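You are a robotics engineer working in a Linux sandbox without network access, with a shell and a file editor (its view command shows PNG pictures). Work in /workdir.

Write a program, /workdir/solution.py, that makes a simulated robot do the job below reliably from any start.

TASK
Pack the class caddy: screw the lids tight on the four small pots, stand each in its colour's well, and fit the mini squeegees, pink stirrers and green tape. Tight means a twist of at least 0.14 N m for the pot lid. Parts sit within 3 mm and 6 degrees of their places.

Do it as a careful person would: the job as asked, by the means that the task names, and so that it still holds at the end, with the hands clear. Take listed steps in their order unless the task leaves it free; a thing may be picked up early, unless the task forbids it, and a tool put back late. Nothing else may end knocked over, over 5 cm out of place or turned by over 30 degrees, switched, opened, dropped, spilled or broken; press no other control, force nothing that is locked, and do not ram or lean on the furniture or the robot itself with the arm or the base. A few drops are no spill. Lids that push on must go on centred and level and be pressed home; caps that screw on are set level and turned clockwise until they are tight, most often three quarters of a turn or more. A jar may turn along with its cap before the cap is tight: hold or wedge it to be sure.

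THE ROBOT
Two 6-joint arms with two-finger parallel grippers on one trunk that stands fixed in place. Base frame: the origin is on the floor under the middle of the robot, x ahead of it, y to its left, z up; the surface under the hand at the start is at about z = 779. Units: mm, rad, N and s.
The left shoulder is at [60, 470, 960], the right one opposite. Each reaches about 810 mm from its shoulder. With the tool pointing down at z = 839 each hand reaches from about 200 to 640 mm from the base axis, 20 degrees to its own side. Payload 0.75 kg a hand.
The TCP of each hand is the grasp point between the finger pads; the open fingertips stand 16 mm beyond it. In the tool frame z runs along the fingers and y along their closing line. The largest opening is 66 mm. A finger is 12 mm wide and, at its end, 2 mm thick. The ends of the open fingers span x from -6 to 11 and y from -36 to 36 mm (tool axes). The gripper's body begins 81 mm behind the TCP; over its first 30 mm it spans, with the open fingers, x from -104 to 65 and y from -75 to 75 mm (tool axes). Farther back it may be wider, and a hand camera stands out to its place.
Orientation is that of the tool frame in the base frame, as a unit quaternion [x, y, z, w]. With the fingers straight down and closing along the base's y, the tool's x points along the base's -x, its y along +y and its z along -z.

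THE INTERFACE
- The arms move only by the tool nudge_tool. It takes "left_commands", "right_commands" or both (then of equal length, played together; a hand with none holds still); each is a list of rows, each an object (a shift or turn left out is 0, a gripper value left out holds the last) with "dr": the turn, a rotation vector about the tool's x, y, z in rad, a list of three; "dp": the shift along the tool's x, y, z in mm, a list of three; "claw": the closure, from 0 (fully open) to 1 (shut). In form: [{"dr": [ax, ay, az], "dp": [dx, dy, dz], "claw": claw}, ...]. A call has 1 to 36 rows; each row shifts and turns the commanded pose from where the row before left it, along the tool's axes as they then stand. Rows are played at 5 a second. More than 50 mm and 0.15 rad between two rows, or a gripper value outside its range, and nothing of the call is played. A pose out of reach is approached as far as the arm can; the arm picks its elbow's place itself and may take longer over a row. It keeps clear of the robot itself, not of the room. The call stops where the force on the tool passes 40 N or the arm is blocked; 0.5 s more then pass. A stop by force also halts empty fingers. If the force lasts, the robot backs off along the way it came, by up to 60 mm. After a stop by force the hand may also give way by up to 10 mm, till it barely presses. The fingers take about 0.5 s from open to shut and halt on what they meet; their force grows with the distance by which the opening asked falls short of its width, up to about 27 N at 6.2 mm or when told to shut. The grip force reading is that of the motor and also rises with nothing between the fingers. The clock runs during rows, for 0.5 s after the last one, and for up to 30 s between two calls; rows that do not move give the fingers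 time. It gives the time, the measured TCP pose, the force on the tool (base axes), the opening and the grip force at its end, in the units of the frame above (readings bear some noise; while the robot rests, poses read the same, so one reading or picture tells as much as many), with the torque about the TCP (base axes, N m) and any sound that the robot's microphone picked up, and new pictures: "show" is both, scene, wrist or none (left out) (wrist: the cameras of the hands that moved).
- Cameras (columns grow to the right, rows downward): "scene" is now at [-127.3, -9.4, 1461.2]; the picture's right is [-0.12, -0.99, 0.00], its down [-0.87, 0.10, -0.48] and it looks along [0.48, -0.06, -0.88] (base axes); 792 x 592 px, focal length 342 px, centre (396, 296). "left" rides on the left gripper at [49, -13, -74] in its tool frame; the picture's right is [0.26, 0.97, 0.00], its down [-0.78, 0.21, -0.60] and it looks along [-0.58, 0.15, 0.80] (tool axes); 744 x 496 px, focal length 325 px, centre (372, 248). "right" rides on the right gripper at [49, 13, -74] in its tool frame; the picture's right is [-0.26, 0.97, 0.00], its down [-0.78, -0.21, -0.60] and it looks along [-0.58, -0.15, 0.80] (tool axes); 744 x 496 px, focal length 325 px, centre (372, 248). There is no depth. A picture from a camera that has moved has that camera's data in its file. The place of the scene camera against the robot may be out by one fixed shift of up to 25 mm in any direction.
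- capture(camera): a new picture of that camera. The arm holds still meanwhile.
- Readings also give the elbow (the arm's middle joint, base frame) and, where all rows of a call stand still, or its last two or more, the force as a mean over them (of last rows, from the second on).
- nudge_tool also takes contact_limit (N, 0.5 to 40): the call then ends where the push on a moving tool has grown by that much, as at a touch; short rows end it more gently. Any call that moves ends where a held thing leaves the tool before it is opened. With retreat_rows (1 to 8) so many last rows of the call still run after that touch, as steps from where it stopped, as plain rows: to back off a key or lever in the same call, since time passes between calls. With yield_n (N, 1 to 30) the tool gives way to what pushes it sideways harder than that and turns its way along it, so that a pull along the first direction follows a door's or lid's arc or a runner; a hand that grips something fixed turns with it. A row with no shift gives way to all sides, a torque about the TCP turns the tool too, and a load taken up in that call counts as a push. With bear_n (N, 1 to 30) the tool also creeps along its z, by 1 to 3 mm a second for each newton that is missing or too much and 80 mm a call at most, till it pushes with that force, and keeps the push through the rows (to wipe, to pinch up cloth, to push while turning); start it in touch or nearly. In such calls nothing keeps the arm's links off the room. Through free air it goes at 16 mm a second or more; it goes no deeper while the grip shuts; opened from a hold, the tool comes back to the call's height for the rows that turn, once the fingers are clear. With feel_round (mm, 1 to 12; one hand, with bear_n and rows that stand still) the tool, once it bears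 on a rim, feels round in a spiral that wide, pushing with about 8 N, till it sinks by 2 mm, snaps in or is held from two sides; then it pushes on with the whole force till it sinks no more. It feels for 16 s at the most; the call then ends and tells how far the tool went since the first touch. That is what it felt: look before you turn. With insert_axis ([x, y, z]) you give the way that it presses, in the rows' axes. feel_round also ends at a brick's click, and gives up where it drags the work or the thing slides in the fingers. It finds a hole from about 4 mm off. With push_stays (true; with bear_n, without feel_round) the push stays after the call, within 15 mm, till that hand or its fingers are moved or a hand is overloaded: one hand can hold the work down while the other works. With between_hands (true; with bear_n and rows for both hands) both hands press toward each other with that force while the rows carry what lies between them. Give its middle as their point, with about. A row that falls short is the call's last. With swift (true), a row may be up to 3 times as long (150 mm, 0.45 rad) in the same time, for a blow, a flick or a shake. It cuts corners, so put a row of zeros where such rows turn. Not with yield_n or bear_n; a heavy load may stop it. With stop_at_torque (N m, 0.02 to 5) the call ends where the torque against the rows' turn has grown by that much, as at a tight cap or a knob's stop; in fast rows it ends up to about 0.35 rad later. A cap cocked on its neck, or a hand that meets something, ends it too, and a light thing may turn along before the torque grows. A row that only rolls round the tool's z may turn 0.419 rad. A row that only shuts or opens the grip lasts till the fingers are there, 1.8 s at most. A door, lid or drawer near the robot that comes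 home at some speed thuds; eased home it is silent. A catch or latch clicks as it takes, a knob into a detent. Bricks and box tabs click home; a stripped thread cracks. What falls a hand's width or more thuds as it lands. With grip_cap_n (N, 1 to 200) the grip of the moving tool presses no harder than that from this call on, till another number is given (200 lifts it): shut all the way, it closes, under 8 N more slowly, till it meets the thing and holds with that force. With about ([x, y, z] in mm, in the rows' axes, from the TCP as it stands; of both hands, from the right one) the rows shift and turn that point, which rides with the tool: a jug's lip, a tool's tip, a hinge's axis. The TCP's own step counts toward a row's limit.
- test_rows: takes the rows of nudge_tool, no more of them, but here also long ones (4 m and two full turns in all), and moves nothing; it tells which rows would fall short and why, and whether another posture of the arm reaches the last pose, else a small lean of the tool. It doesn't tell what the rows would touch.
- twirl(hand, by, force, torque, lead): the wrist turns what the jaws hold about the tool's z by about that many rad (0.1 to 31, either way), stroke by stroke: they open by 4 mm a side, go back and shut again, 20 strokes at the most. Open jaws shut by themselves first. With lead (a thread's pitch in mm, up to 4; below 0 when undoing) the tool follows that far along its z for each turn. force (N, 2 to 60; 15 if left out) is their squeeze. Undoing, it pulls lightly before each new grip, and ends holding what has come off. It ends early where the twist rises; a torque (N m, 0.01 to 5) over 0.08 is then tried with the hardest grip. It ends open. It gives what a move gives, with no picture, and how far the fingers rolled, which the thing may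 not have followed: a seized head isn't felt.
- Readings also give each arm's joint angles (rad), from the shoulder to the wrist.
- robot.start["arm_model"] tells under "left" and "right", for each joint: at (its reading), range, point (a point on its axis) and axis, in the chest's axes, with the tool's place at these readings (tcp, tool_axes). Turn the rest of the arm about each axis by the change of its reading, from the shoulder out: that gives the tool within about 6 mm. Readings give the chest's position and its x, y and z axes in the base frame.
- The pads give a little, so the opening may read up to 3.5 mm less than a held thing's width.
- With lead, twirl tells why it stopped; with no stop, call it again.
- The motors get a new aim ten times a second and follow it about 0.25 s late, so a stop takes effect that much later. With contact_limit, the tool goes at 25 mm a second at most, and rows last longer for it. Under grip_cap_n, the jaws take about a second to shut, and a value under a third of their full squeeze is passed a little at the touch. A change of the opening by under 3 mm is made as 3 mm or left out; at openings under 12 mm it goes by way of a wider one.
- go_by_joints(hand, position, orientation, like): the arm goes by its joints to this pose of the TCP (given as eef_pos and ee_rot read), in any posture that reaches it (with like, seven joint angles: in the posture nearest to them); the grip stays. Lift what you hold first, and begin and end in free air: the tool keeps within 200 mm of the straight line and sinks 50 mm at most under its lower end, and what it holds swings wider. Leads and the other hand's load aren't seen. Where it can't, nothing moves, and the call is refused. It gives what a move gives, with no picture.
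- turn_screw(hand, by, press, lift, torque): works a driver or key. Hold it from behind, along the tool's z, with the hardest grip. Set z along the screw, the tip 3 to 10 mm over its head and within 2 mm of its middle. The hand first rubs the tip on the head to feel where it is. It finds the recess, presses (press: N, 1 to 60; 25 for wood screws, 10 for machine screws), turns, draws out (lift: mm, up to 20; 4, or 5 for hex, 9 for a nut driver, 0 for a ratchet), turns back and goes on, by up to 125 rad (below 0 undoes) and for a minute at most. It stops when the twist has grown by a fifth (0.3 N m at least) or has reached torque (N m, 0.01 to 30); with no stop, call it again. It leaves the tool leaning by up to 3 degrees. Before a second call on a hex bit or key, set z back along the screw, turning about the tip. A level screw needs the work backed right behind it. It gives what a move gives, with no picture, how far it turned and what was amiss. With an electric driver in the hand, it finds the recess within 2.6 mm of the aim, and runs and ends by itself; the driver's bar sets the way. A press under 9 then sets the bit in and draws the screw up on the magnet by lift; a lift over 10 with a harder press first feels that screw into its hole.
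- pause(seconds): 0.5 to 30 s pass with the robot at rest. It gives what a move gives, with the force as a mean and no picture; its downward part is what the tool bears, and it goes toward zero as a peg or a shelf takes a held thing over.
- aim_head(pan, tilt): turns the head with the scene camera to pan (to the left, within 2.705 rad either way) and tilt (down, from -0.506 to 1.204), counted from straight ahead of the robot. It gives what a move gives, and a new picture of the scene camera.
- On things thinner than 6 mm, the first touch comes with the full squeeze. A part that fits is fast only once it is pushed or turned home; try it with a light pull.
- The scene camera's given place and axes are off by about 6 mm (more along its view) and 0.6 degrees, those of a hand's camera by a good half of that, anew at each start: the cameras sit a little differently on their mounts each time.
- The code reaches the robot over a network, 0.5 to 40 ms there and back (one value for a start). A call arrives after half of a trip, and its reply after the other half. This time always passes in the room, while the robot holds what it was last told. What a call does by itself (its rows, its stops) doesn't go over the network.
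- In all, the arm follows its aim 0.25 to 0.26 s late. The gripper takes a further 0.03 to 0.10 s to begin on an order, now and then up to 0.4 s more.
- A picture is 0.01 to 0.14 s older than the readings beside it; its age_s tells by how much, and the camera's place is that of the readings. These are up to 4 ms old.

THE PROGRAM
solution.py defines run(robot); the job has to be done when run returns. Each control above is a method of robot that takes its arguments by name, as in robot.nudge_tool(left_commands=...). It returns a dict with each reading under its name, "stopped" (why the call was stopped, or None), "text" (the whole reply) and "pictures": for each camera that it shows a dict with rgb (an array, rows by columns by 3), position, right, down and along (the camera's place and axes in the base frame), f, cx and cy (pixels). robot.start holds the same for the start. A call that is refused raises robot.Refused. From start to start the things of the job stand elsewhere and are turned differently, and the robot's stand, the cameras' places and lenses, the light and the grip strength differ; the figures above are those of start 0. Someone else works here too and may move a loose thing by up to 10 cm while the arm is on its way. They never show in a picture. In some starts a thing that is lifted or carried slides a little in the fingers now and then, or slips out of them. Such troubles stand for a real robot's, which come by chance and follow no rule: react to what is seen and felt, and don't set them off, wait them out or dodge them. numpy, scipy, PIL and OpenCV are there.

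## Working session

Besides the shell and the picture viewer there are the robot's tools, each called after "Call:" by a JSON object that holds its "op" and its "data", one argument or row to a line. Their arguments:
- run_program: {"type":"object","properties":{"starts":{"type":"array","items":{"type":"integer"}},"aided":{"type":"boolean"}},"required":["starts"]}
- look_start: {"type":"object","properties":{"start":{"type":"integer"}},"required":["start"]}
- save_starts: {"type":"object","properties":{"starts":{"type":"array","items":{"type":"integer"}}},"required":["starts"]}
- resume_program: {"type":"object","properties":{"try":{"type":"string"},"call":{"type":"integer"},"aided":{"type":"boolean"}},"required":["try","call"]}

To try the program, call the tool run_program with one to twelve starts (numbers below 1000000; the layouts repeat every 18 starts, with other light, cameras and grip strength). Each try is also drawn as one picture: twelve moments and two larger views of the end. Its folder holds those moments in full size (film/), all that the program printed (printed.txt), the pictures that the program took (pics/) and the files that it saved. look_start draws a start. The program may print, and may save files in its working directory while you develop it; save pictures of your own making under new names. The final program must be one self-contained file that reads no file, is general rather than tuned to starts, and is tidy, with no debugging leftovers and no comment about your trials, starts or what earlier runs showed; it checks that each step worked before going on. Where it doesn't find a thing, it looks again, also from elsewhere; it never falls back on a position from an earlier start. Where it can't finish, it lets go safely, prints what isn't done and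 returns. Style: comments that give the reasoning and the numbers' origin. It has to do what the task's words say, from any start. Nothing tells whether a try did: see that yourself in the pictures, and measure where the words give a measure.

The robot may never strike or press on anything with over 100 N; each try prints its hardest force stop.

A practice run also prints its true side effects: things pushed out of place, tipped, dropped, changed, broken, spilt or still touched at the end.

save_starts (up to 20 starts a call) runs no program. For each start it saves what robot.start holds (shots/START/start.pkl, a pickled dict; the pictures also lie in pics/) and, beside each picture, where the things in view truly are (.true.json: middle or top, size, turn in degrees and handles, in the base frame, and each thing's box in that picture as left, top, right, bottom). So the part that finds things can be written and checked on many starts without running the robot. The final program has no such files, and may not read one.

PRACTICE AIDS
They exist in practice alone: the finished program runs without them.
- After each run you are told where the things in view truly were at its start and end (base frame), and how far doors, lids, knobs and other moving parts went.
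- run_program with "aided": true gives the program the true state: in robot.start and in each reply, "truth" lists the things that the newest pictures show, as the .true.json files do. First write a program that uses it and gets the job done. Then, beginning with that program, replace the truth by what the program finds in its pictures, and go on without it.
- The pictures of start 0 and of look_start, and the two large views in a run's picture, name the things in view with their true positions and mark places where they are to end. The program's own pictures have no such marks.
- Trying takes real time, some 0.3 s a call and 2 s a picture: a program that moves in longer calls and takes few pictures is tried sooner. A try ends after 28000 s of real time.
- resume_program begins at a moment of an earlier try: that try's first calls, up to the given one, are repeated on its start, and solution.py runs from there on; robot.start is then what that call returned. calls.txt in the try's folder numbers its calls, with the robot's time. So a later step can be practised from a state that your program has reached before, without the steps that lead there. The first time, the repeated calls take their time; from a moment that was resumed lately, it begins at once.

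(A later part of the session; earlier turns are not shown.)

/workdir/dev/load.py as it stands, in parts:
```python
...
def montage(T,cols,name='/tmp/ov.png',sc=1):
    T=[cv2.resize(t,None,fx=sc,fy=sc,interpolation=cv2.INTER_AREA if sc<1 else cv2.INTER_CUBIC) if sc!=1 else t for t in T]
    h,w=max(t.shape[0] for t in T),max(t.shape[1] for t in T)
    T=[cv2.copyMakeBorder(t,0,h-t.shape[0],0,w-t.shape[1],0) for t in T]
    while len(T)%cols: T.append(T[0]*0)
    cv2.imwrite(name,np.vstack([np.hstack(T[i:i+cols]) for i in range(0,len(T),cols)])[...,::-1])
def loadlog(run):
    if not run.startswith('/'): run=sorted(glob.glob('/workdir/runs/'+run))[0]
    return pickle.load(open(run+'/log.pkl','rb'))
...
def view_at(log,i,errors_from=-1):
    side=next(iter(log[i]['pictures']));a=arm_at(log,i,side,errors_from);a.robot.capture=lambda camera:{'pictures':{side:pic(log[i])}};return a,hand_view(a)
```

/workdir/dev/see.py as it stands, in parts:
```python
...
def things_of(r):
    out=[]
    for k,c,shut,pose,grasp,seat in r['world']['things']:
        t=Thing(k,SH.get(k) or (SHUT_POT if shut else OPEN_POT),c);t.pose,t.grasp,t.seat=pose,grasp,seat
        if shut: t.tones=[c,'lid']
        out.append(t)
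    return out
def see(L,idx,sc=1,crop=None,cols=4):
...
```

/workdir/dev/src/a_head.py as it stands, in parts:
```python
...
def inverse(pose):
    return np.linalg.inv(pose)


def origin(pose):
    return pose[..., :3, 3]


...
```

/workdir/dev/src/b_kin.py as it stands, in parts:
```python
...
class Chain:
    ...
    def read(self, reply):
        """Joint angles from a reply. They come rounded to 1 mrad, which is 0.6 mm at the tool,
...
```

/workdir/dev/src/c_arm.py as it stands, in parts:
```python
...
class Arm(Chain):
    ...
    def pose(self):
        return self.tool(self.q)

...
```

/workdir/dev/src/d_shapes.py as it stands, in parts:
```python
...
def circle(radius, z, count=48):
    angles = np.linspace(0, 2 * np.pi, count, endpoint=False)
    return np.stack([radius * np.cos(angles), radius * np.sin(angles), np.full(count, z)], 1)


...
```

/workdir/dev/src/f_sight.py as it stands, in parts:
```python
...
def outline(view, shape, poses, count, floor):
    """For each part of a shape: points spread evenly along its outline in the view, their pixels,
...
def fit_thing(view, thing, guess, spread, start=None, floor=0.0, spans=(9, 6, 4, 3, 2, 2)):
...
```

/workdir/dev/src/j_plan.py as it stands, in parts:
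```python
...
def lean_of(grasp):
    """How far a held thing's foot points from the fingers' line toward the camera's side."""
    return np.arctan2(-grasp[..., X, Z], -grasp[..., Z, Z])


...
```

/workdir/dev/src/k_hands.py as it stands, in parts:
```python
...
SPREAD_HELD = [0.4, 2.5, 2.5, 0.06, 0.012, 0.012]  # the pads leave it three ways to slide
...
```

```bash
cd /workdir; cat dev/src/k_hands.py dev/src/l_pack.py dev/src/m_lids.py dev/src/n_job.py; cat dev/mk.sh dev/exp/one.py; ls dev dev/exp runs
```

```text
# ---------------------------------------------------------------------------------------------
# Handling things
# ---------------------------------------------------------------------------------------------

# How far a thing may be from where it is expected, as a step in its own axes.
SPREAD_UPRIGHT = [10, 10, 0.7, 0.005, 0.005, 0.01]
SPREAD_IN_HOLDER = [10, 10, 0.7, 0.04, 0.02, 0.06]
SPREAD_LYING = [10, 0.7, 10, 0.01, 0.3, 0.01]
SPREAD_HELD = [0.4, 2.5, 2.5, 0.06, 0.012, 0.012]  # the pads leave it three ways to slide
GOOD_FIT = 0.4  # the share of an outline that must lie on edges; labels and glare take the rest


def best_fit(view, thing, tries, spread, floor=0.0):
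    """Fit a thing, beginning at the best of many poses; None if it is not there."""
    tries = tries[worth_matching(view, thing, tries)] if len(tries) > 1000 else tries
    if not len(tries):
        return None
    fit = fit_thing(view, thing, tries[np.argmax(match(view, thing, tries, floor))], spread, floor=floor)
    return fit if fit.support > GOOD_FIT and match(view, thing, fit.pose[None], floor)[0] > 0.15 else None


class Hands:
    def __init__(self, world, survey):
        self.world, self.survey = world, survey

    def sight(self, view, thing):
        """Find a standing thing in a close view, to a part of a mm, and tell how it stands."""
        shape, pose, eye = thing.shape, thing.pose, origin(view.camera)
        for other in self.world.standing(but=[thing]):
            if length(origin(other.pose) - eye) < length(origin(pose) - eye):
                view.hide(other.shape.points, other.pose)
        nearby, middle = grid((-24, 24), (-24, 24), 3), shape.points.mean(0)
        if thing.slot is not None:
            guesses = [(combine(nearby, pose @ turn(Z, np.array([-0.15, 0, 0.15]))), SPREAD_IN_HOLDER)]
        else:
            there = nearby @ shift(*carry(pose, middle[None])[0, :2]) @ turn(Z, yaw_of(pose))
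            lying = spins(24) @ shift(*-carry(shape.lying, middle[None])[0, :2]) @ shape.lying
            same_way = np.abs(yaw_of(lying)) < np.pi / 2
            guesses = ([(there @ shape.upright, SPREAD_UPRIGHT), (combine(there, lying), SPREAD_LYING)] if shape.is_round
                       else [(combine(there, lying[way]), SPREAD_LYING) for way in (same_way, ~same_way)])
        fits = [fit for tries, spread in guesses if (fit := best_fit(view, thing, tries, spread, thing.floor()))]
        if not fits:
            self.survey.false_leads.append((thing.name, pose))
            thing.pose = None
            raise Setback(f"the {thing.name} is not where it was seen")
        thing.pose = max(fits, key=lambda fit: fit.support - 0.1 * (shape.is_round and tilt_of(fit.pose) > 1)).pose

    def check_hold(self, arm):
        if abs(arm.width - arm.load.shape.width + 1.2) > 3:  # the pads give by about 1.2 mm
            raise Setback(f"the {arm.load.name} is not in the {arm.side} hand")

    def sight_load(self, view, arm):
        """Measure how the thing sits in the fingers, since it may have slid."""
        thing = arm.load
        self.check_hold(arm)
        guess = arm.pose @ thing.grasp
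        fit = fit_thing(view, thing, guess, SPREAD_HELD)
        if fit.support < 0.75:
            slides = turn(Y, np.pi / 2) @ grid((-12, 12), (-12, 12), 2) @ turn(Y, -np.pi / 2)
            tries = guess @ combine(slides, turn(X, np.linspace(-0.6, 0.6, 25)))
            slid = best_fit(view, thing, tries, SPREAD_HELD)
            fit = slid if slid and slid.count > 1.2 * fit.count else fit
        if fit.support > GOOD_FIT:
            thing.grasp = inverse(arm.pose) @ fit.pose
        view.hide(thing.shape.points, arm.pose @ thing.grasp)

    def pick(self, arm, thing, tool):
        """Grip a thing and lift it clear. False if it stands otherwise than the plan has it."""
        world, planned = self.world, thing.pose
        world.park(world.other(arm))
        arm.grip(opening_for(thing))
        world.travel(arm, arm.solve(tool @ shift(z=-LOOK_BACK)))
        self.sight(hand_view(arm), thing)
        change = step_between(planned, thing.pose)
        if length(change[:3]) > 8 or length(change[3:]) > 0.15:
            return False
        # The tool takes over the thing's place and heading; a tilt of the fit is mostly error.
        tool = thing.pose @ inverse(planned) @ tool
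        tool = clear_of(tool, max(TABLE, thing.shape.foot(thing.pose)) - 0.01)
        arm.slide(tool @ shift(z=-18))
        arm.settle(tool @ shift(z=-18), 1.5)
        arm.slide(tool, learn=False)
        if step_between(arm.pose, tool)[Z] > 3.5:
            raise Setback(f"the fingers met something on their way to the {thing.name}")
        arm.settle(tool, 1.0, tries=3)
        arm.grip(thing.shape.width - 5 if thing is world.tape else 0)  # the tape's card core may give
        grasp = inverse(arm.pose) @ thing.pose
        square = shift(grasp[X, 3], 0, grasp[Z, 3]) @ turn(Y, lean_of(grasp)) @ UPRIGHT
        if abs(arm.width - thing.shape.width + 1.2) > 3:
            raise Setback(f"the {arm.side} hand missed the {thing.name}")
        rise = 15 + (BLOCK_DEPTH if thing.slot is not None else HOLE_DEPTH if thing.seat is not None else 0)
        arm.load, thing.grasp, thing.slot, thing.seat = thing, square, None, None
        arm.slide(shift(z=rise) @ arm.pose)
        self.check_hold(arm)
        self.survey.false_leads = [lead for lead in self.survey.false_leads if lead[0] != thing.name]
        return True

    def let_go(self, arm):
        thing = arm.load
        thing.pose = arm.pose @ thing.grasp
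        arm.grip(thing.shape.width + RELEASE)
        arm.load = thing.grasp = None
        arm.slide(arm.pose @ shift(z=-LOOK_BACK))

    def put_down(self, arm, pose):
        thing, world = arm.load, self.world
        world.travel(arm, arm.solve(shift(z=20) @ pose @ inverse(thing.grasp)))
        self.sight_load(hand_view(arm), arm)
        tool = clear_of(pose @ inverse(thing.grasp), TABLE)
        arm.slide(shift(z=5) @ tool)
        arm.settle(shift(z=5) @ tool, 1.5)
        arm.slide(tool, learn=False)
        self.let_go(arm)
        thing.pose = shift(*(origin(thing.pose) - origin(pose))[:2]) @ pose

    def bring(self, thing, goal, level, preference):
        """Get a thing into a hand that can take it to the goal. Gives the last leg of its way."""
        for _ in range(12):
            leg = Leg(self.world, thing, goal, level, preference)
            if thing.grasp is None:
                self.pick(leg.arm, thing, leg.pick)
            elif leg.is_last:
                return leg
            else:
                self.put_down(leg.arm, leg.pose)
        raise Setback(f"the {thing.name} would not sit right in a hand")


# ---------------------------------------------------------------------------------------------
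# Fitting things into the caddy
# ---------------------------------------------------------------------------------------------

HOVER = 3.0  # the last look is taken with the thing this far over its hole


def tip_in_sight(arm, grasp):
    """A thin part whose foot leans away from the camera is hidden by its own head."""
    return 15.0 * (lean_of(grasp) < -0.2)


def any_grip(arm, grasp):
    return 0.0


class Packer:
    def __init__(self, hands):
        self.hands, self.world = hands, hands.world

    def sight_caddy(self, view, caddy, seat):
        """The caddy as this view has it. Marks near the seat count most, so that what is wrong
        with the arm's calibration is the same for the seat and for the thing above it."""
        for thing in self.world.standing():
            view.hide(thing.shape.points, thing.pose)
        weights = 0.2 + 1 / (1 + np.square(length(MARKS[:, :2] - origin(seat)[:2]) / 25))
        spread = [4, 4, 0.8, 0.004, 0.004, 0.02]
        start = best_caddy_pose(view, caddy @ grid((-8, 8), (-8, 8), 1))
        fit = fit_caddy(view, caddy, spread, start, spans=(5, 4, 3, 2, 2), weights=weights)
        if fit.support < GOOD_FIT or fit.count < 20:
            raise Setback("the caddy is not where it was seen")
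        return fit.pose

    def fit(self, thing, seat, depth, clearance):
        """Take a thing to its seat, which it reaches by going down that deep."""
        world, hands = self.world, self.hands
        top = TABLE + CADDY_SIZE[Z]
        leg = hands.bring(thing, world.caddy @ seat, top, any_grip if thing.shape.is_round else tip_in_sight)
        arm, caddy = leg.arm, world.caddy
        aimed = inverse(caddy) @ leg.pose  # the seat, turned as the arm likes it
        foot = np.array([[0, 0, -thing.shape.grip_height]])

        def tool_at(height):
            return caddy @ shift(z=height) @ aimed @ inverse(thing.grasp)

        def miss():
            return carry(inverse(caddy @ aimed) @ arm.pose @ thing.grasp, foot)[0] - foot[0]

        def look():
            view = hand_view(arm)
            hands.sight_load(view, arm)
            return self.sight_caddy(view, caddy, seat)

        world.travel(arm, arm.solve(tool_at(depth + 14)))
        caddy = look()
        for attempt in range(14):
            arm.settle(tool_at(depth + HOVER), max(clearance, 0.6), carry(thing.grasp, foot)[0])
            caddy = look()
            say('hover',miss())
            if length(miss()[:2]) > clearance + 0.8:
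                continue
            arm.slide(tool_at(depth - 5), learn=False)
            say('down',miss())
            if miss()[Z] < depth - 2.5:
                break
            caddy = look()
            say('stalled',miss())
            arm.slide(shift(z=HOVER) @ arm.pose, learn=False)
        else:
            raise Setback(f"the {thing.name} would not go into its place")
        arm.slide(tool_at(-2), learn=False)
        say('home',miss())
        world.set_caddy(caddy)
        hands.let_go(arm)
        thing.seat = seat
        thing.pose = world.caddy @ seat


# ---------------------------------------------------------------------------------------------
# Screwing the lids on
# ---------------------------------------------------------------------------------------------

LID_SET, LID_SEATED = 37.0, 33.0  # height of the lid's middle: set on the neck, and screwed down
STROKE = (-2.85, 2.85)  # of the wrist's roll; rising is clockwise, seen from above
PRESS = 7.0  # N, keeps the lid in its thread
TWIST = 0.28  # N m; twice what the task asks, as the reading of it is rough
SEAL = 0.5  # N m for each rad that a seated lid is turned on


def bearing(arm, poses):
    return np.arctan2(*(origin(poses) - arm.shoulder).T[[Y, X]])


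def wound_back(arm, places, grasp):
    """The tool, straight down and with its wrist rolled back, that holds a round thing at a place."""
    grasp = shift(*origin(grasp)) @ UPRIGHT
    places = shift(*origin(places).T) @ turn(Z, bearing(arm, places) + np.pi / 2)
    roll = np.nan_to_num(arm.solve(places @ inverse(grasp))[..., ROLL])
    return places @ turn(Z, roll - STROKE[0]) @ inverse(grasp)


def over(pot, height):
    return pot.pose @ shift(z=height - pot.shape.grip_height)


class Lidder:
    """One hand sets the lid and runs it down. On the table the pot begins to turn along before
    the lid is tight, so it is then lifted by the lid and the other hand holds it for the rest."""

    def __init__(self, hands):
        self.hands, self.world = hands, hands.world

    def twisting_cost(self, arm, pot, places):
        """The cost of turning a lid all the way round, with the fingers straight down."""
        tools = shift(*origin(places)[:, :2].T, TABLE + LID_SEATED + 11) @ turn(Z, bearing(arm, places)) @ DOWN
        costs = strain(arm, np.stack([tools, shift(z=LOOK_BACK) @ tools]))
        boxes = self.world.obstacles(but=[pot])
        for i in np.flatnonzero(costs < np.inf):
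            costs[i] += crowding((tools[i] @ spins(16))[:, None], 56, boxes)[0]
        return costs

    def prepare(self, pot):
        """See that the pot stands where an arm can twist its lid, and give that arm."""
        world, hands = self.world, self.hands
        for _ in range(3):
            costs = [self.twisting_cost(arm, pot, pot.pose[None])[0] for arm in world.arms]
            if min(costs) < RELAY_COST / 2 and tilt_of(pot.pose) < 0.3:
                return world.arms[np.argmin(costs)]
            places, tolls = free_places(world, pot)
            tolls += apart(places, pot.pose) / 100
            tolls += np.min([self.twisting_cost(arm, pot, places) for arm in world.arms], 0)
            leg = hands.bring(pot, places[np.argmin(tolls)], TABLE, any_grip)
            hands.put_down(leg.arm, leg.pose)
        raise Setback(f"there is no room to turn a lid on the {pot.name}")

    def easiest_lid(self, pot, preference):
        costs = {}
        for lid in self.world.lids:
            try:
                if lid.pose is not None:
                    costs[lid] = Leg(self.world, lid, over(pot, LID_SET), TABLE, preference).cost
            except Setback:
                continue  # hemmed in for now
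        if not costs:
            raise Setback("no lid is to be had")
        return min(costs, key=costs.get)

    def set_lid(self, arm, pot):
        world, hands = self.world, self.hands

        def level_grip(other, grasp):
            return 0.0 if other is arm and abs(lean_of(grasp)) < 0.1 else np.inf

        def tool_at(height):
            return wound_back(arm, over(pot, height), lid.grasp)

        lid = self.easiest_lid(pot, level_grip)
        hands.bring(lid, over(pot, LID_SET), TABLE, level_grip)
        for _ in range(4):
            # From straight above the lid would hide the pot, so the hand stands back from it.
            asides = shift(z=np.arange(0, 80, 10)) @ tool_at(LID_SET + 18) @ shift(x=-42)
            free = gaps(asides, world.balls(arm), world.obstacles()).min(-1) > 8
            world.travel(arm, arm.solve(asides[np.argmax(free)]))
            view, planned = hand_view(arm), pot.pose
            hands.sight_load(view, arm)
            hands.sight(view, pot)
            say('lid grasp',origin(lid.grasp),lean_of(lid.grasp),'pot',origin(pot.pose))
            if apart(planned, pot.pose) > 15 or tilt_of(pot.pose) > 0.3:
                raise Setback(f"the {pot.name} has been moved")
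            world.travel(arm, arm.solve(tool_at(LID_SET + 16)))
            for _ in range(2):
                arm.settle(tool_at(LID_SET + 8), 0.8, origin(lid.grasp))
                arm.slide(tool_at(LID_SET - 3), learn=False)
                say('set',origin(inverse(over(pot,LID_SET))@arm.pose@lid.grasp))
                if (arm.pose @ lid.grasp)[Z, 3] < over(pot, LID_SET + 2.5)[Z, 3]:  # on the rim it is 5 mm higher
                    return lid
                arm.slide(shift(z=6) @ arm.pose, learn=False)
        raise Setback(f"the lid would not go onto the {pot.name}")

    @staticmethod
    def roll(arm, angle, press=0.0):
        """Roll the wrist alone, while the other joints keep their place and press along the tool."""
        aim = arm.q + arm.jacobian(arm.q)[Z] * press / 1000 / STIFFNESS
        arm.send([aim, np.r_[aim[:ROLL], angle]])

    def wind_back(self, arm):
        """Let go of the lid, roll back for another stroke and grip it again."""
        self.roll(arm, arm.q[ROLL])
        arm.grip(56)
        self.roll(arm, STROKE[0])
        arm.grip(0)
        self.hands.check_hold(arm)

    def run_down(self, arm, pot):
        """Two strokes make 1.8 turns; a lid is seated after about 1.2."""
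        before = arm.pose[Z, 3]
        self.roll(arm, STROKE[1], PRESS)
        say('stroke 1 sank',before-arm.pose[Z,3],arm.aim_q[ROLL]-arm.q[ROLL])
        self.wind_back(arm)
        say('wound',before-arm.pose[Z,3])
        self.roll(arm, STROKE[1], PRESS)
        say('stroke 2 sank',before-arm.pose[Z,3],arm.aim_q[ROLL]-arm.q[ROLL])
        self.roll(arm, arm.q[ROLL])

    def meeting(self, arm, pot):
        """The nearest and lowest place where the other hand can grip the pot from the side:
        the pot's place, and that hand's pose as seen from there."""
        world, holder = self.world, self.world.other(arm)
        heights = TABLE + SHUT_POT.grip_height + np.arange(70, 200, 20)
        places = combine(grid((250, 600), (-250, 250), 50), shift(z=heights))
        twists = wound_back(arm, places, pot.grasp)
        costs = strain(arm, twists[None] @ turn(Z, -STROKE[0]))
        costs += apart(places, arm.pose) / 150 + (origin(places)[:, Z] - TABLE) / 40
        # The holder's fingers lie level, its camera below, its pads well under the lid's fingertips.
        headings = turn(Z, bearing(holder, places)[:, None] + np.linspace(-1.2, 1.2, 9))
        holds = shift(z=9 - SHUT_POT.grip_height) @ headings @ turn(Y, np.pi / 2) @ shift(z=-4)
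        ways = places[:, None] @ holds @ shift(z=np.array([0, -35, -70]))[:, None, None]
        costs = costs[:, None] + strain(holder, ways)
        for place, heading in zip(*np.unravel_index(np.argsort(costs, None), costs.shape)):
            if costs[place, heading] == np.inf:
                break
            way, twister = ways[:, place, heading], world.arm_boxes(arm, arm.solve(twists[place]))
            if (gaps(way, hand_balls(OPEN), world.obstacles()).min() > 15 and gaps(way, BODY_BALLS, twister).min() > 15
                    and gaps(twists[place] @ spins(8), world.balls(arm), world.obstacles()).min() > 15):
                return places[place], holds[place, heading]
        raise Setback("the hands have no room to meet")

    def tighten(self, arm, pot):
        world, holder = self.world, self.world.other(arm)
        place, hold = self.meeting(arm, pot)
        arm.slide(shift(z=15) @ arm.pose)
        world.travel(arm, arm.solve(wound_back(arm, place, pot.grasp)))
        self.hands.sight_load(hand_view(arm), arm)
        arm.slide(wound_back(arm, place, pot.grasp))
        # What the wrist lags when it turns freely is its own friction.
        self.roll(arm, arm.q[ROLL] + 0.15)
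        friction = arm.aim_q[ROLL] - arm.q[ROLL]
        say('free',friction*10,arm.reply[arm.side+'_ft_torque'])
        hanging = arm.pose @ pot.grasp
        hold = shift(*origin(hanging)) @ hold
        holder.grip(OPEN)
        world.travel(holder, holder.solve(hold @ shift(z=-70)), pot.shape.boxes(hanging))
        holder.settle(hold @ shift(z=-35), 2)
        hand_view(holder)
        holder.settle(hold, 1.5)
        holder.grip(0)
        hand_view(holder)
        say('holder width',holder.width)
        if abs(holder.width - OPEN_POT.width + 1.2) > 3:
            raise Setback(f"the {holder.side} hand missed the {pot.name}")
        twist = 0.0
        for _ in range(60):
            angle = arm.q[ROLL] + np.clip(0.7 * (TWIST - twist) / SEAL, 0.1, 0.3)
            if angle > STROKE[1]:
                self.wind_back(arm)
                continue
            self.roll(arm, angle)
            twist = (arm.aim_q[ROLL] - arm.q[ROLL] - friction) * STIFFNESS[ROLL]
            say('twist %.2f %.3f'%(arm.q[ROLL],twist),arm.reply[arm.side+'_ft_torque'][2],arm.reply[holder.side+'_ft_torque'][2])
            if twist > TWIST:
                break
        else:
            raise Setback(f"the lid of the {pot.name} does not get tight")
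        pot.tight = True
        self.roll(arm, arm.q[ROLL])
        holder.grip(OPEN)
        holder.slide(holder.pose @ shift(z=-70))
        world.park(holder)

    def shut(self, pot, seat):
        world, hands = self.world, self.hands
        arm = self.prepare(pot)
        lid = self.set_lid(arm, pot)
        world.lids.remove(lid)
        pot.shape, pot.tones = SHUT_POT, [pot.colour, "lid"]
        arm.load, pot.grasp = pot, lid.grasp
        self.run_down(arm, pot)
        self.tighten(arm, pot)
        pot.pose = arm.pose @ pot.grasp
        leg = Leg(world, pot, world.caddy @ seat, TABLE + CADDY_SIZE[Z], any_grip, rest=True)
        hands.put_down(arm, leg.pose)


# ---------------------------------------------------------------------------------------------
# The job
# ---------------------------------------------------------------------------------------------

def well_of(pot):
    return shift(*WELLS[pot.colour], SHUT_POT.grip_height - HOLE_DEPTH)


class Job:
    TRIES = 1

    def __init__(self, robot):
        self.world = World([Arm(robot, side) for side in ("left", "right")])
        self.survey = Survey(robot, self.world)
        self.hands = Hands(self.world, self.survey)
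        self.lidder, self.packer = Lidder(self.hands), Packer(self.hands)

    def steps(self):
        world = self.world
        for pot in world.pots:
            yield f"tighten a lid on the {pot.name}", lambda: self.lidder.shut(pot, well_of(pot))
        for pot in world.pots:
            yield f"stand the {pot.name} in its well", lambda: self.packer.fit(pot, well_of(pot), HOLE_DEPTH, 1.2)
        for parts, clearance in (world.squeegees, 0.6), (world.stirrers, 0.35):
            for part, slot in zip(parts, SLOTS[parts[0].kind]):
                seat = shift(*slot, part.shape.grip_height - HOLE_DEPTH)
                yield f"fit a {part.name}", lambda: self.packer.fit(part, seat, HOLE_DEPTH, clearance)
        yield "fit the tape", lambda: self.packer.fit(world.tape, shift(*PEG, TAPE.grip_height), PEG_HEIGHT, 0.6)

    def run(self):
        self.survey.begin()
        for name, step in self.steps():
            say(name)
            self.survey.update()
            step()
        self.survey.update()


def run(robot):
    Job(robot).run()
cd /workdir; cat dev/src/*.py dev/wrap.py "$@" > solution.py; python3 -c "import solution"
def main(robot):
    j=Job(robot);j.survey.begin()
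    for k,(name,step) in enumerate(j.steps()):
        if k in ONLY:
            say(name);j.survey.update();step()
    j.survey.update()
dev:
data.py
exp
load.py
mk.sh
mont.py
old
see.py
src
wrap.py

dev/exp:
aim.py
collect.py
one.py

runs:
002_start1
003_start0
004_start0
005_start0
006_start0
007_start0
008_start0
009_start0
010_start0
011_start0
012_start0
013_start0
014_start0
016_start0
017_start1
017_start2
017_start3
017_start8
018_start0
019_start0
020_start104
020_start105
020_start106
020_start107
020_start108
020_start109
020_start110
021_start0
022_start0
```

```bash
cd /workdir; cat dev/wrap.py dev/see.py dev/load.py dev/data.py; cat runs/022_start0/printed.txt; ls runs/022_start0; cat /tmp/e.py /tmp/f.py
```

```text
# ===== development only =====
import pickle, time as _time, traceback
np.set_printoptions(precision=2, suppress=True, linewidth=200)
class Spy:
    def __init__(s,robot):
        s._r=robot; s.log=[]; s.start=robot.start; s.Refused=robot.Refused; s.world=None; s.notes=[]; s.last=robot.start
        s._add('start',{},robot.start)
    def _add(s,name,args,r):
        d={k:v for k,v in r.items() if k not in('pictures','text')}
        d['pictures']={c:{**{k:v for k,v in p.items() if k!='rgb'},'jpg':cv2.imencode('.png',p['rgb'],[cv2.IMWRITE_PNG_COMPRESSION,1])[1]} for c,p in r.get('pictures',{}).items()}
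        d['more']=[l for l in r.get('text','').split('\n') if not l.startswith(('left_','right_','chest','head pan','time:','left joints','right joints'))]
        d['name']=name; d['args']={k:(len(v) if k.endswith('commands') else v) for k,v in args.items()}
        w=s.world
        if w is not None:
            d['arms']={a.side:dict(q=a.q.copy(),aim_q=a.aim_q.copy(),errors=a.errors.copy(),width=a.width,trim=a.trim.copy()) for a in w.arms}
            d['world']=dict(caddy=w.caddy,block=w.block,things=[(t.kind,t.colour,t.shape is SHUT_POT,t.pose,t.grasp,t.seat) for t in w.things])
        d['stack']=[f.name for f in traceback.extract_stack()[:-2] if f.name not in('<module>','call')][-7:]
        s.log.append(d)
        if 'time' in r: s.last=r
        if r.get('stopped'): print('   !! call',len(s.log)-1,r['stopped'][:150])
        for l in d['more']:
            if 'thud' in l or 'crack' in l or 'sound' in l or 'click' in l: print('   !! call',len(s.log)-1,l[:150])
    def __getattr__(s,name):
        def call(**k):
            r=getattr(s._r,name)(**k); s._add(name,k,r); return r
        return call
SPY=None
_winit=World.__init__
def _w(self,arms): _winit(self,arms); SPY.world=self
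World.__init__=_w
def truth(name,r=None): return [t for t in (r or SPY.last).get('truth',[]) if name in t['name']]
def say(*a): print('[%d %.0f]'%(len(SPY.log)-1,SPY.last['time']),*a)
_run=globals().get('run')
def run(robot):
    global SPY
    SPY=Spy(robot); t=_time.process_time()
    try: (globals().get('main') or _run)(SPY)
    finally:
        pickle.dump(SPY.log,open('log.pkl','wb')); say('end; cpu %.0f'%(_time.process_time()-t),'pictures',sum(len(d['pictures']) for d in SPY.log))
def fill_from_truth(w,T):
    P=lambda t,z:shift(t['centre'][0],t['centre'][1],z)@turn(Z,np.radians(t['yaw']))
    for kind,L in(('pot lid',w.lids),('squeegee',w.squeegees),('stirrer',w.stirrers),('tape',[w.tape])):
        for x,t in zip(L,[t for t in T if kind in t['name']]): x.pose=P(t,t['centre'][2]-t['size'][2]/2+x.shape.grip_height)
    for x in w.pots:
        for t in T:
            if x.colour+' paste' in t['name']: x.pose=P(t,TABLE+17)
    for t in T:
        if 'block' in t['name']: w.block=P(t,808)
# usage: see.py run idx,idx|a-b [scale] [crop]
exec(open('/workdir/dev/data.py').read())
SH={'lid':LID,'tape':TAPE,'squeegee':SQUEEGEE,'stirrer':STIRRER}
def things_of(r):
    out=[]
    for k,c,shut,pose,grasp,seat in r['world']['things']:
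        t=Thing(k,SH.get(k) or (SHUT_POT if shut else OPEN_POT),c);t.pose,t.grasp,t.seat=pose,grasp,seat
        if shut: t.tones=[c,'lid']
        out.append(t)
    return out
def see(L,idx,sc=1,crop=None,cols=4):
    T=[]
    for i in idx:
        r=L[i];nxt=next((x for x in L[i+1:] if 'world' in x),r)
        if 'scene' in r['pictures']:
            img=pic(r,'scene')['rgb'][150:400,200:600];img=cv2.resize(img,(744,465),interpolation=cv2.INTER_CUBIC)
        else:
            a,v=view_at(L,i);img=v.rgb.copy()
            for t in things_of(nxt):
                if t.grasp is not None:
                    if abs(a.width-t.shape.width)<5: draw(img,v,t,a.pose@t.grasp)
                elif t.pose is not None and carry(inverse(v.camera)@t.pose,np.zeros((1,3)))[0,2]>40: draw(img,v,t,t.pose,t.floor(),(0,255,255))
            if nxt['world']['caddy'] is not None:
                px=v.project(MARKS,nxt['world']['caddy'])
                for p in px[v.shows(px)]: cv2.circle(img,(int(round(p[0])),int(round(p[1]))),0,(255,0,255),-1)
            if crop: img=img[crop[1]:crop[3],crop[0]:crop[2]].copy()
        cv2.putText(img,'%d %s'%(i,'.'.join(r['stack'][-3:-1])),(3,14),0,0.5,(255,255,255));T.append(img)
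    montage(T,cols,sc=sc)
if __name__=='__main__':
    L=loadlog(sys.argv[1]);idx=[]
    for s in sys.argv[2].split(','):
        a,b=(s.split('-')*2)[:2];idx+=[i for i in range(int(a),min(int(b)+1,len(L))) if L[i]['pictures']]
    sc=float(sys.argv[3]) if len(sys.argv)>3 else 0.6
    crop=eval(sys.argv[4]) if len(sys.argv)>4 else None
    w=(crop[2]-crop[0] if crop else 744)*sc
    see(L,idx,sc,crop,max(1,min(len(idx),int(1850//w))))
import glob,pickle,sys,time,json,os
for _f in sorted(glob.glob('/workdir/dev/src/*.py')): exec(compile(open(_f).read(),_f,'exec'))
np.set_printoptions(precision=2,suppress=True,linewidth=200)
def montage(T,cols,name='/tmp/ov.png',sc=1):
    T=[cv2.resize(t,None,fx=sc,fy=sc,interpolation=cv2.INTER_AREA if sc<1 else cv2.INTER_CUBIC) if sc!=1 else t for t in T]
    h,w=max(t.shape[0] for t in T),max(t.shape[1] for t in T)
    T=[cv2.copyMakeBorder(t,0,h-t.shape[0],0,w-t.shape[1],0) for t in T]
    while len(T)%cols: T.append(T[0]*0)
    cv2.imwrite(name,np.vstack([np.hstack(T[i:i+cols]) for i in range(0,len(T),cols)])[...,::-1])
def loadlog(run):
    if not run.startswith('/'): run=sorted(glob.glob('/workdir/runs/'+run))[0]
    return pickle.load(open(run+'/log.pkl','rb'))
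def pic(r,c=None):
    p=dict(r['pictures'][c or next(iter(r['pictures']))]);p['rgb']=cv2.imdecode(p['jpg'],1);return p
class FakeRobot:
    def __init__(s,start): s.start=start
def arm_at(log,i,side,errors_from=-1):
    a=Arm(FakeRobot(log[0]),side);j=i
    while 'left_eef_pos' not in log[j]: j-=1
    a.take_in(log[j]);a.set_errors(log[errors_from]['arms'][side]['errors']);return a

def view_at(log,i,errors_from=-1):
    side=next(iter(log[i]['pictures']));a=arm_at(log,i,side,errors_from);a.robot.capture=lambda camera:{'pictures':{side:pic(log[i])}};return a,hand_view(a)
exec(open('/workdir/dev/load.py').read())
RUNS=['016_start0','017_start1','017_start2','017_start3','017_start8']+['020_start%d'%i for i in range(104,111)]
def true_things(T):
    out=[]
    for t in T:
        n=t['name']
        k=('lid',LID) if 'pot lid' in n else (n.split()[0],OPEN_POT) if 'paste pot' in n else ('squeegee',SQUEEGEE) if 'mini squeegee' in n else ('stirrer',STIRRER) if 'paddle' in n else ('tape',TAPE) if 'green tape' in n else None
        if k: out.append((k[0],k[1],shift(t['centre'][0],t['centre'][1],t['foot_top_z'][0]+k[1].grip_height)@turn(Z,np.radians(t['yaw']))))
    return out
def true_caddy(T):
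    c=[t for t in T if 'caddy' in t['name']][0];return shift(*c['centre'][:2],801)@turn(Z,np.radians(c['yaw']))
def head_entry(L): return next(r for r in L if r['name']=='aim_head')
def mk(k,sh): return Thing('pot',sh,k) if k in COLOURS else Thing(k,sh)
def draw(img,view,thing,pose,floor=0,col=(0,255,0)):
    for _,px,n,sh in outline(view,thing.shape,pose[None],96,floor):
        for p in px[0][sh[0]]: cv2.circle(img,(int(round(p[0])),int(round(p[1]))),0,col,-1)
[61 114] tighten a lid on the red pot
[76 137] lid grasp [ 1.2   0.07 12.44] 0.00455628703207844 pot [279.26 165.94 795.27]
[86 145] set [ 0.74 -0.52  0.32]
[87 149] stroke 1 sank 1.4752629725410316 0.0019310402123715598
[91 156] wound 1.3418825989563175
[92 160] stroke 2 sank 2.89272668719957 0.0069615041569695
[99 177] free -0.019714349249397856 [-0.14, -0.16, -0.03]
[106 188] holder width 42.3
[107 190] twist -2.39 0.057 0.09 0.04
[108 190] twist -2.11 0.155 0.18 -0.05
[109 191] twist -1.96 0.271 0.22 -0.09
[110 192] twist -1.88 0.286 0.34 -0.04
[121 210] stand the red pot in its well
[145 237] hover [-0.29  1.78 19.88]
[146 238] down [-1.54 -1.5  18.54]
[147 238] stalled [-0.45  2.42 22.24]
[155 244] hover [-0.66  3.05 24.42]
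[162 249] hover [ -1.91 -20.85  15.98]
[169 255] hover [-0.4   0.1  24.25]
[170 256] down [ 0.24 -1.39 12.97]
[171 257] home [-0.44 -3.33  4.19]
[175 263] end; cpu 21 pictures 37
calls.txt
film
film.png
log.pkl
pics
printed.txt
solution.py
exec(open('/workdir/dev/data.py').read())
def world_for(n):
    st=pickle.load(open('/workdir/shots/%d/start.pkl'%n,'rb'))
    TR={}
    for f in glob.glob('/workdir/shots/%d/pics/*.true.json'%n):
        d=json.load(open(f));d=d if isinstance(d,list) else d.get('things',d)
        for t in d: TR[t['name'],tuple(t['centre'])]=t
    TR=list(TR.values());T=true_things(TR)
    w=World([Arm(FakeRobot(st),s) for s in('left','right')]);w.set_caddy(true_caddy(TR))
    for t in w.things:
        x=next((x for x in T if x[0]==t.tones[0]),None)
        if x: T=[y for y in T if y is not x];t.pose=x[2]
    b=[t for t in TR if 'block' in t['name']][0];w.block=shift(*b['centre'][:2],808)@turn(Z,np.radians(b['yaw']))
    w.area=Delaunay(np.vstack([carry(t.pose, circle(22, 0))[:, :2] for t in w.standing()]+[carry(w.caddy, MARKS)[:, :2]]))
    return w
if __name__=='__main__':
  for n in range(18):
    w=world_for(n);print(n,len(w.standing()),end='; ')
__name__='x'
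exec(open('/tmp/e.py').read())
def seat_of(t,w,i=0):
    if t.kind=='pot': return shift(*WELLS[t.colour],33-HOLE_DEPTH)
    if t.kind=='tape': return shift(*PEG,7.5)
    return shift(*SLOTS[t.kind][i],t.shape.grip_height-HOLE_DEPTH)
class FH(Hands):
    def pick(s,arm,thing,tool):
        arm.q=arm.solve(tool);thing.grasp=inverse(tool)@thing.pose
        g=thing.grasp;lean=lean_of(g);thing.grasp=shift(g[0,3],0,g[2,3])@turn(Y,lean)@UPRIGHT;arm.load=thing;arm.width=thing.shape.width-1.2;thing.slot=None;s.txt+=' %s%+.0f'%(arm.side[0].upper(),lean*57.3)
    def put_down(s,arm,pose):
        t=arm.load;t.pose=pose;t.grasp=arm.load=None;s.txt+='>(%.0f,%.0f)'%tuple(origin(pose)[:2])
for n in map(int,sys.argv[1:]):
    w=world_for(n);h=FH(w,None);h.txt='';Ld=Lidder(h);t0=time.time()
    for pot in w.pots:
      try:
        h.txt+=' |'+pot.colour[0]
        arm=Ld.prepare(pot);lg=lambda o,g:0.0 if o is arm and abs(lean_of(g))<0.1 else np.inf
        lid=Ld.easiest_lid(pot,lg);h.txt+=' lid';leg=h.bring(lid,over(pot,LID_SET),TABLE,lg);w.lids.remove(lid)
        pot.shape=SHUT_POT;arm.load,pot.grasp=pot,lid.grasp;arm.q=arm.solve(leg.place)
        pl,hold=Ld.meeting(arm,pot);h.txt+=' m%d,%d,%d'%tuple(origin(pl)-[0,0,812]);pot.pose=pl
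        leg=Leg(w,pot,w.caddy@seat_of(pot,w),801,any_grip,rest=True);h.put_down(arm,leg.pose)
      except Setback as e: h.txt+=' FAIL '+str(e)
    h.txt+='\n   '
    for t,i in [(p,0) for p in w.pots]+[(w.squeegees[0],0),(w.squeegees[1],1),(w.stirrers[0],0),(w.stirrers[1],1),(w.tape,0)]:
      h.txt+=' |'+t.name[:3]
      try:
        seat=seat_of(t,w,i);leg=h.bring(t,w.caddy@seat,801,any_grip if t.shape.is_round else tip_in_sight);h.txt+=' c%.0f'%leg.cost
        t.pose=leg.pose;t.seat=seat;t.grasp=leg.arm.load=None
      except Setback as e:
        h.txt+=' FAIL '+str(e)
        for a in w.arms: a.load=None
    print(n,h.txt,'%.0fs'%(time.time()-t0),flush=True)
```

View /workdir/start0/pics/000_scene.png

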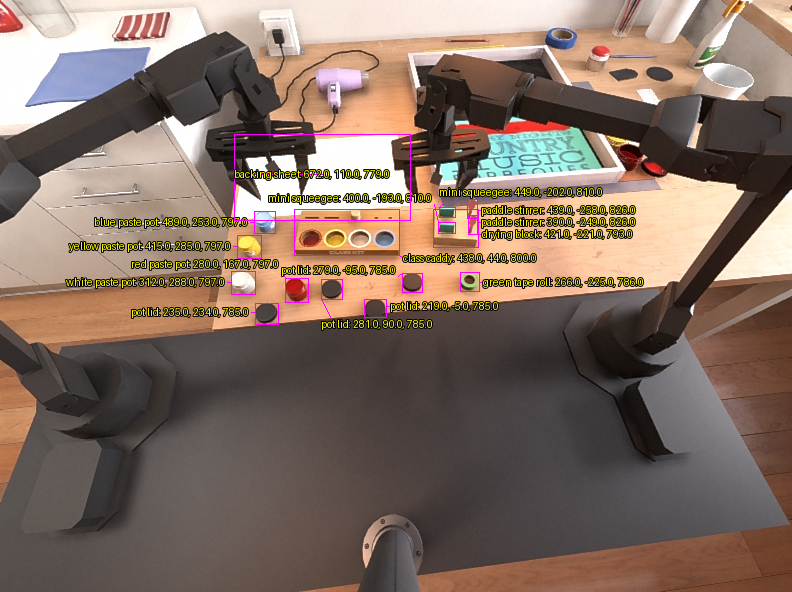

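```bash
cd /workdir; python3 dev/see.py 022_start0 111-169 0.6; cat runs/022_start0/calls.txt | sed -n 110,176p | cut -c1-150
```

```text
110 192.4 s nudge_tool
111 193.3 s nudge_tool
112 194.5 s nudge_tool
113 196.2 s nudge_tool
114 202.8 s nudge_tool
115 205.1 s nudge_tool
116 205.1 s capture
117 206.0 s nudge_tool
118 206.7 s nudge_tool
119 207.5 s nudge_tool
120 208.6 s nudge_tool
121 210.0 s nudge_tool
122 213.3 s nudge_tool
123 214.4 s aim_head
124 216.2 s nudge_tool
125 219.7 s nudge_tool
126 219.8 s capture
127 221.2 s nudge_tool
128 221.9 s nudge_tool
129 222.7 s nudge_tool
130 223.6 s nudge_tool
131 224.3 s nudge_tool
132 225.1 s nudge_tool
133 226.8 s nudge_tool
134 227.5 s nudge_tool
135 228.7 s nudge_tool
136 231.0 s nudge_tool
137 231.8 s nudge_tool
138 231.8 s capture
139 233.1 s nudge_tool
140 233.8 s nudge_tool
141 234.6 s nudge_tool
142 235.3 s nudge_tool
143 236.1 s nudge_tool
144 236.8 s nudge_tool
145 236.9 s capture
146 237.9 s nudge_tool
147 238.0 s capture
148 239.1 s nudge_tool
149 239.9 s nudge_tool
150 240.8 s nudge_tool
151 241.6 s nudge_tool
152 242.3 s nudge_tool
153 243.1 s nudge_tool
154 243.8 s nudge_tool
155 243.9 s capture
156 245.0 s nudge_tool
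157 245.7 s nudge_tool
158 246.5 s nudge_tool
159 247.2 s nudge_tool
160 248.0 s nudge_tool
161 248.7 s nudge_tool
162 248.7 s capture
163 251.4 s nudge_tool
164 252.2 s nudge_tool
165 252.9 s nudge_tool
166 253.7 s nudge_tool
167 254.4 s nudge_tool
168 255.2 s nudge_tool
169 255.2 s capture
170 256.3 s nudge_tool
171 257.1 s nudge_tool
172 258.2 s nudge_tool
173 259.6 s nudge_tool
174 262.1 s nudge_tool
175 263.2 s aim_head
```

View /tmp/ov.png

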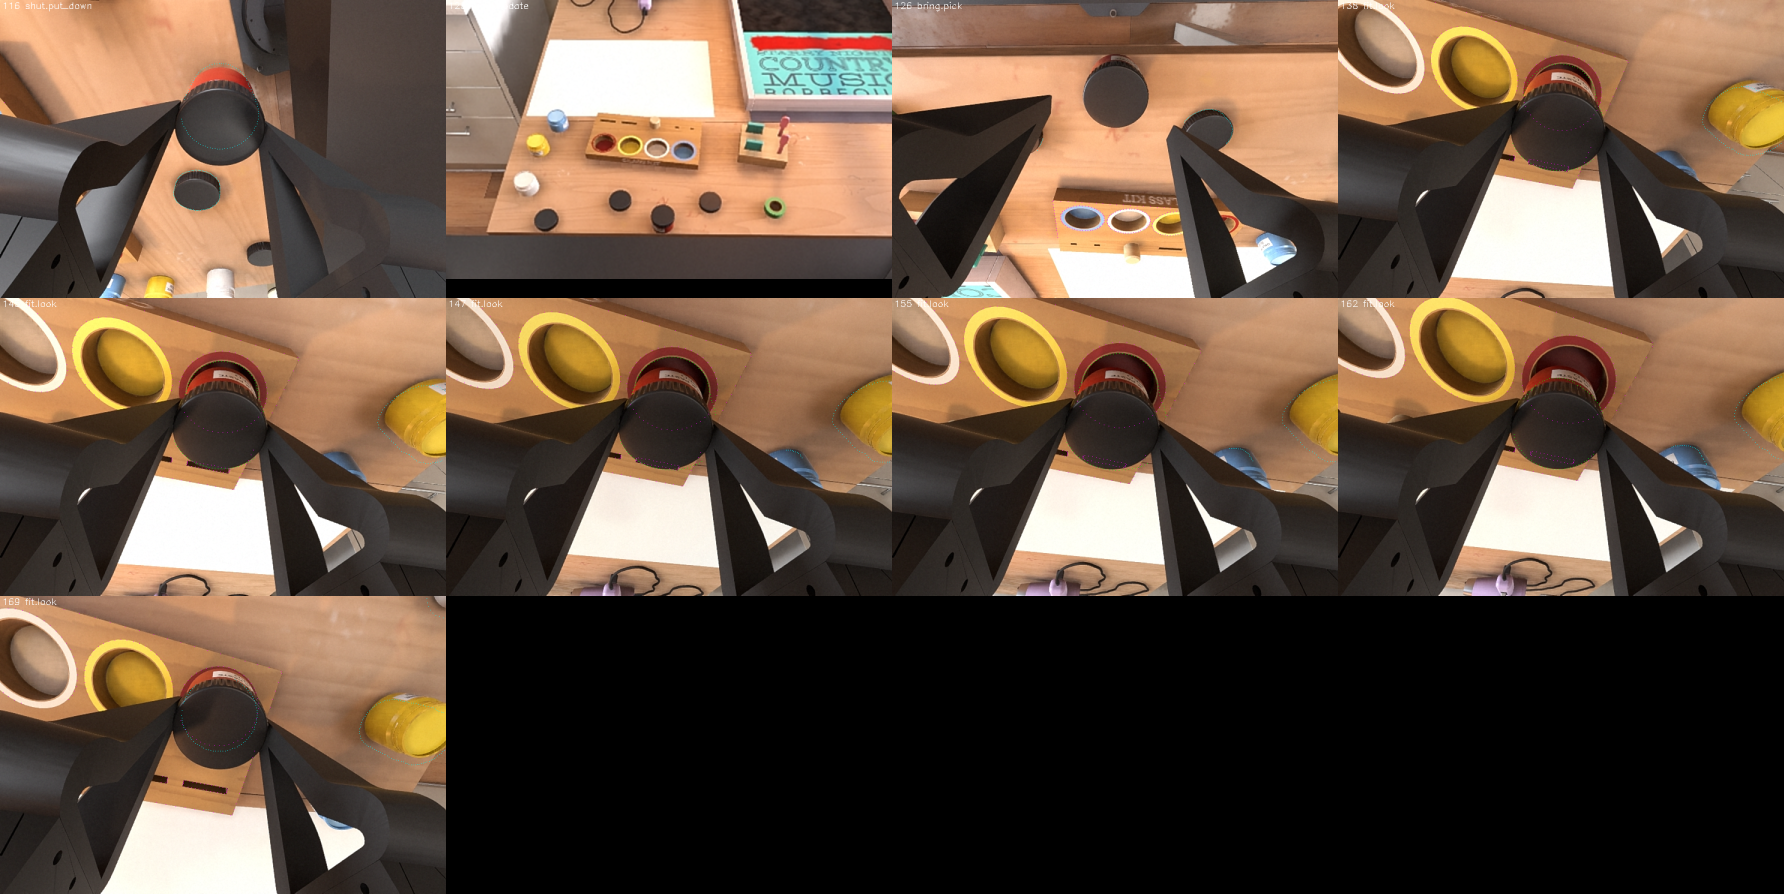

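```bash
cd /workdir; cat > /tmp/a.py <<'E'
__name__='x'
exec(open('/workdir/dev/see.py').read())
L=loadlog('022_start0');T=[]
for i,j in (116,111),(138,135),(145,135),(147,135):
    a,v=view_at(L,i);t=things_of(L[j])[0];print(i,'before',origin(t.grasp),lean_of(t.grasp))
    g=a.pose@t.grasp
    f=fit_thing(v,t,g,[0.4,2.5,2.5,0.002,0.002,0.002],floor=g[2,3]-7)
    gr=inverse(a.pose)@f.pose;print('   lid only',origin(gr),lean_of(gr),f.support,f.count)
    f2=fit_thing(v,t,g,SPREAD_HELD,floor=g[2,3]-7)
    gr=inverse(a.pose)@f2.pose;print('   lid only, tilt free',origin(gr),lean_of(gr),f2.support,f2.count)
    img=cv2.resize(v.rgb,None,fx=4,fy=4,interpolation=cv2.INTER_CUBIC)
    for _,px,n,sh in outline(v,t.shape,f.pose[None],96,0):
        for p in px[0][sh[0]]: cv2.circle(img,(int(round(p[0]*4+1.5)),int(round(p[1]*4+1.5))),1,(0,255,0),-1)
    T.append(img[4*80:4*290,4*275:4*465])
montage(T,2,sc=0.9)
E
python3 /tmp/a.py
```

```text
Traceback (most recent call last):
  File "/tmp/a.py", line 5, in <module>
    a,v=view_at(L,i);t=things_of(L[j])[0];print(i,'before',origin(t.grasp),lean_of(t.grasp))
                       ~~~~~~~~~^^^^^^
  File "<string>", line 6, in things_of
KeyError: 'world'
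```

View /tmp/ov.png

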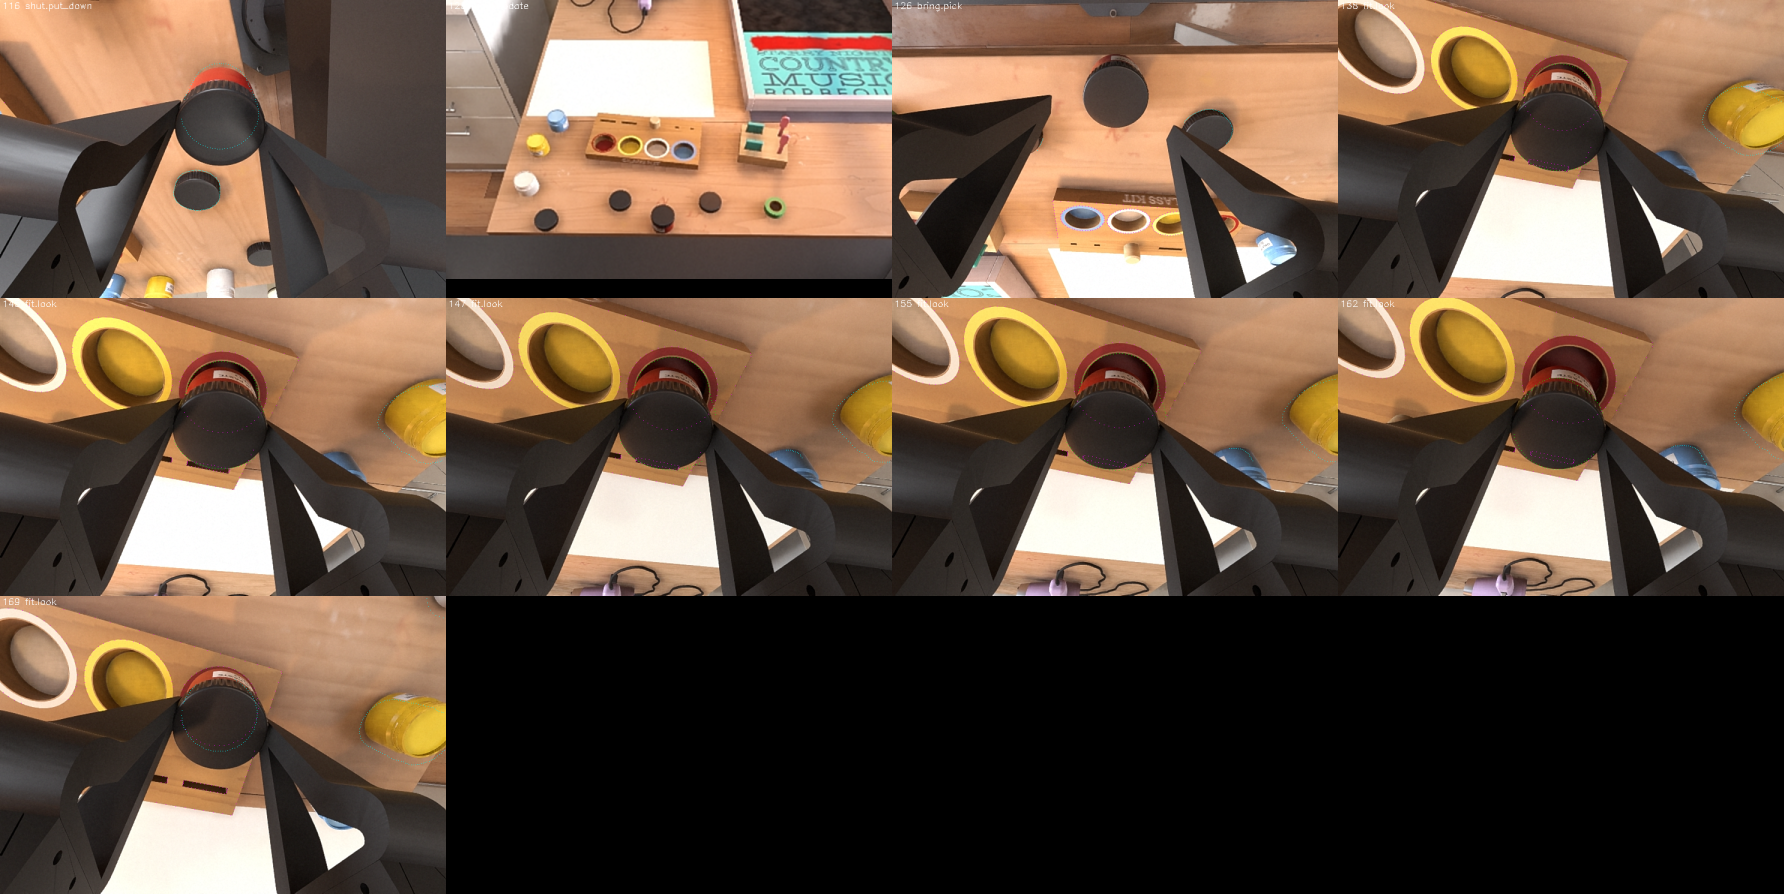

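```bash
cd /workdir; sed -i 's/(116,111),(138,135),(145,135),(147,135)/(116,116),(138,138),(145,138),(147,138)/' /tmp/a.py; python3 /tmp/a.py
```

```text
116 before [ 1.37  0.06 12.46] -0.03725322593046199
   lid only [ 1.48 -0.12 12.56] -0.0372599607358259 0.9761904761904762 41
   lid only, tilt free [ 1.45 -0.1  12.59] -0.03613858002959267 0.9761904761904762 41
138 before [0.95 0.   8.51] -0.00031636747612197
   lid only [ 1.31 -0.09  7.87] -0.00041232435076555467 0.9473684210526315 36
   lid only, tilt free [ 1.65 -0.16  7.81] -0.023259520179636565 0.8947368421052632 34
145 before [0.95 0.   8.51] -0.00031636747612197
   lid only [ 1.3  -0.09  7.82] -0.0004431981340432561 0.7894736842105263 30
   lid only, tilt free [ 1.59 -0.18  7.97] -0.042867607265524625 0.8333333333333334 30
147 before [0.95 0.   8.51] -0.00031636747612197
   lid only [ 1.47 -0.12  7.68] -0.0004145448417497336 0.9166666666666666 33
   lid only, tilt free [ 1.55 -0.13  7.81] -0.017466217939081163 0.9166666666666666 33
```

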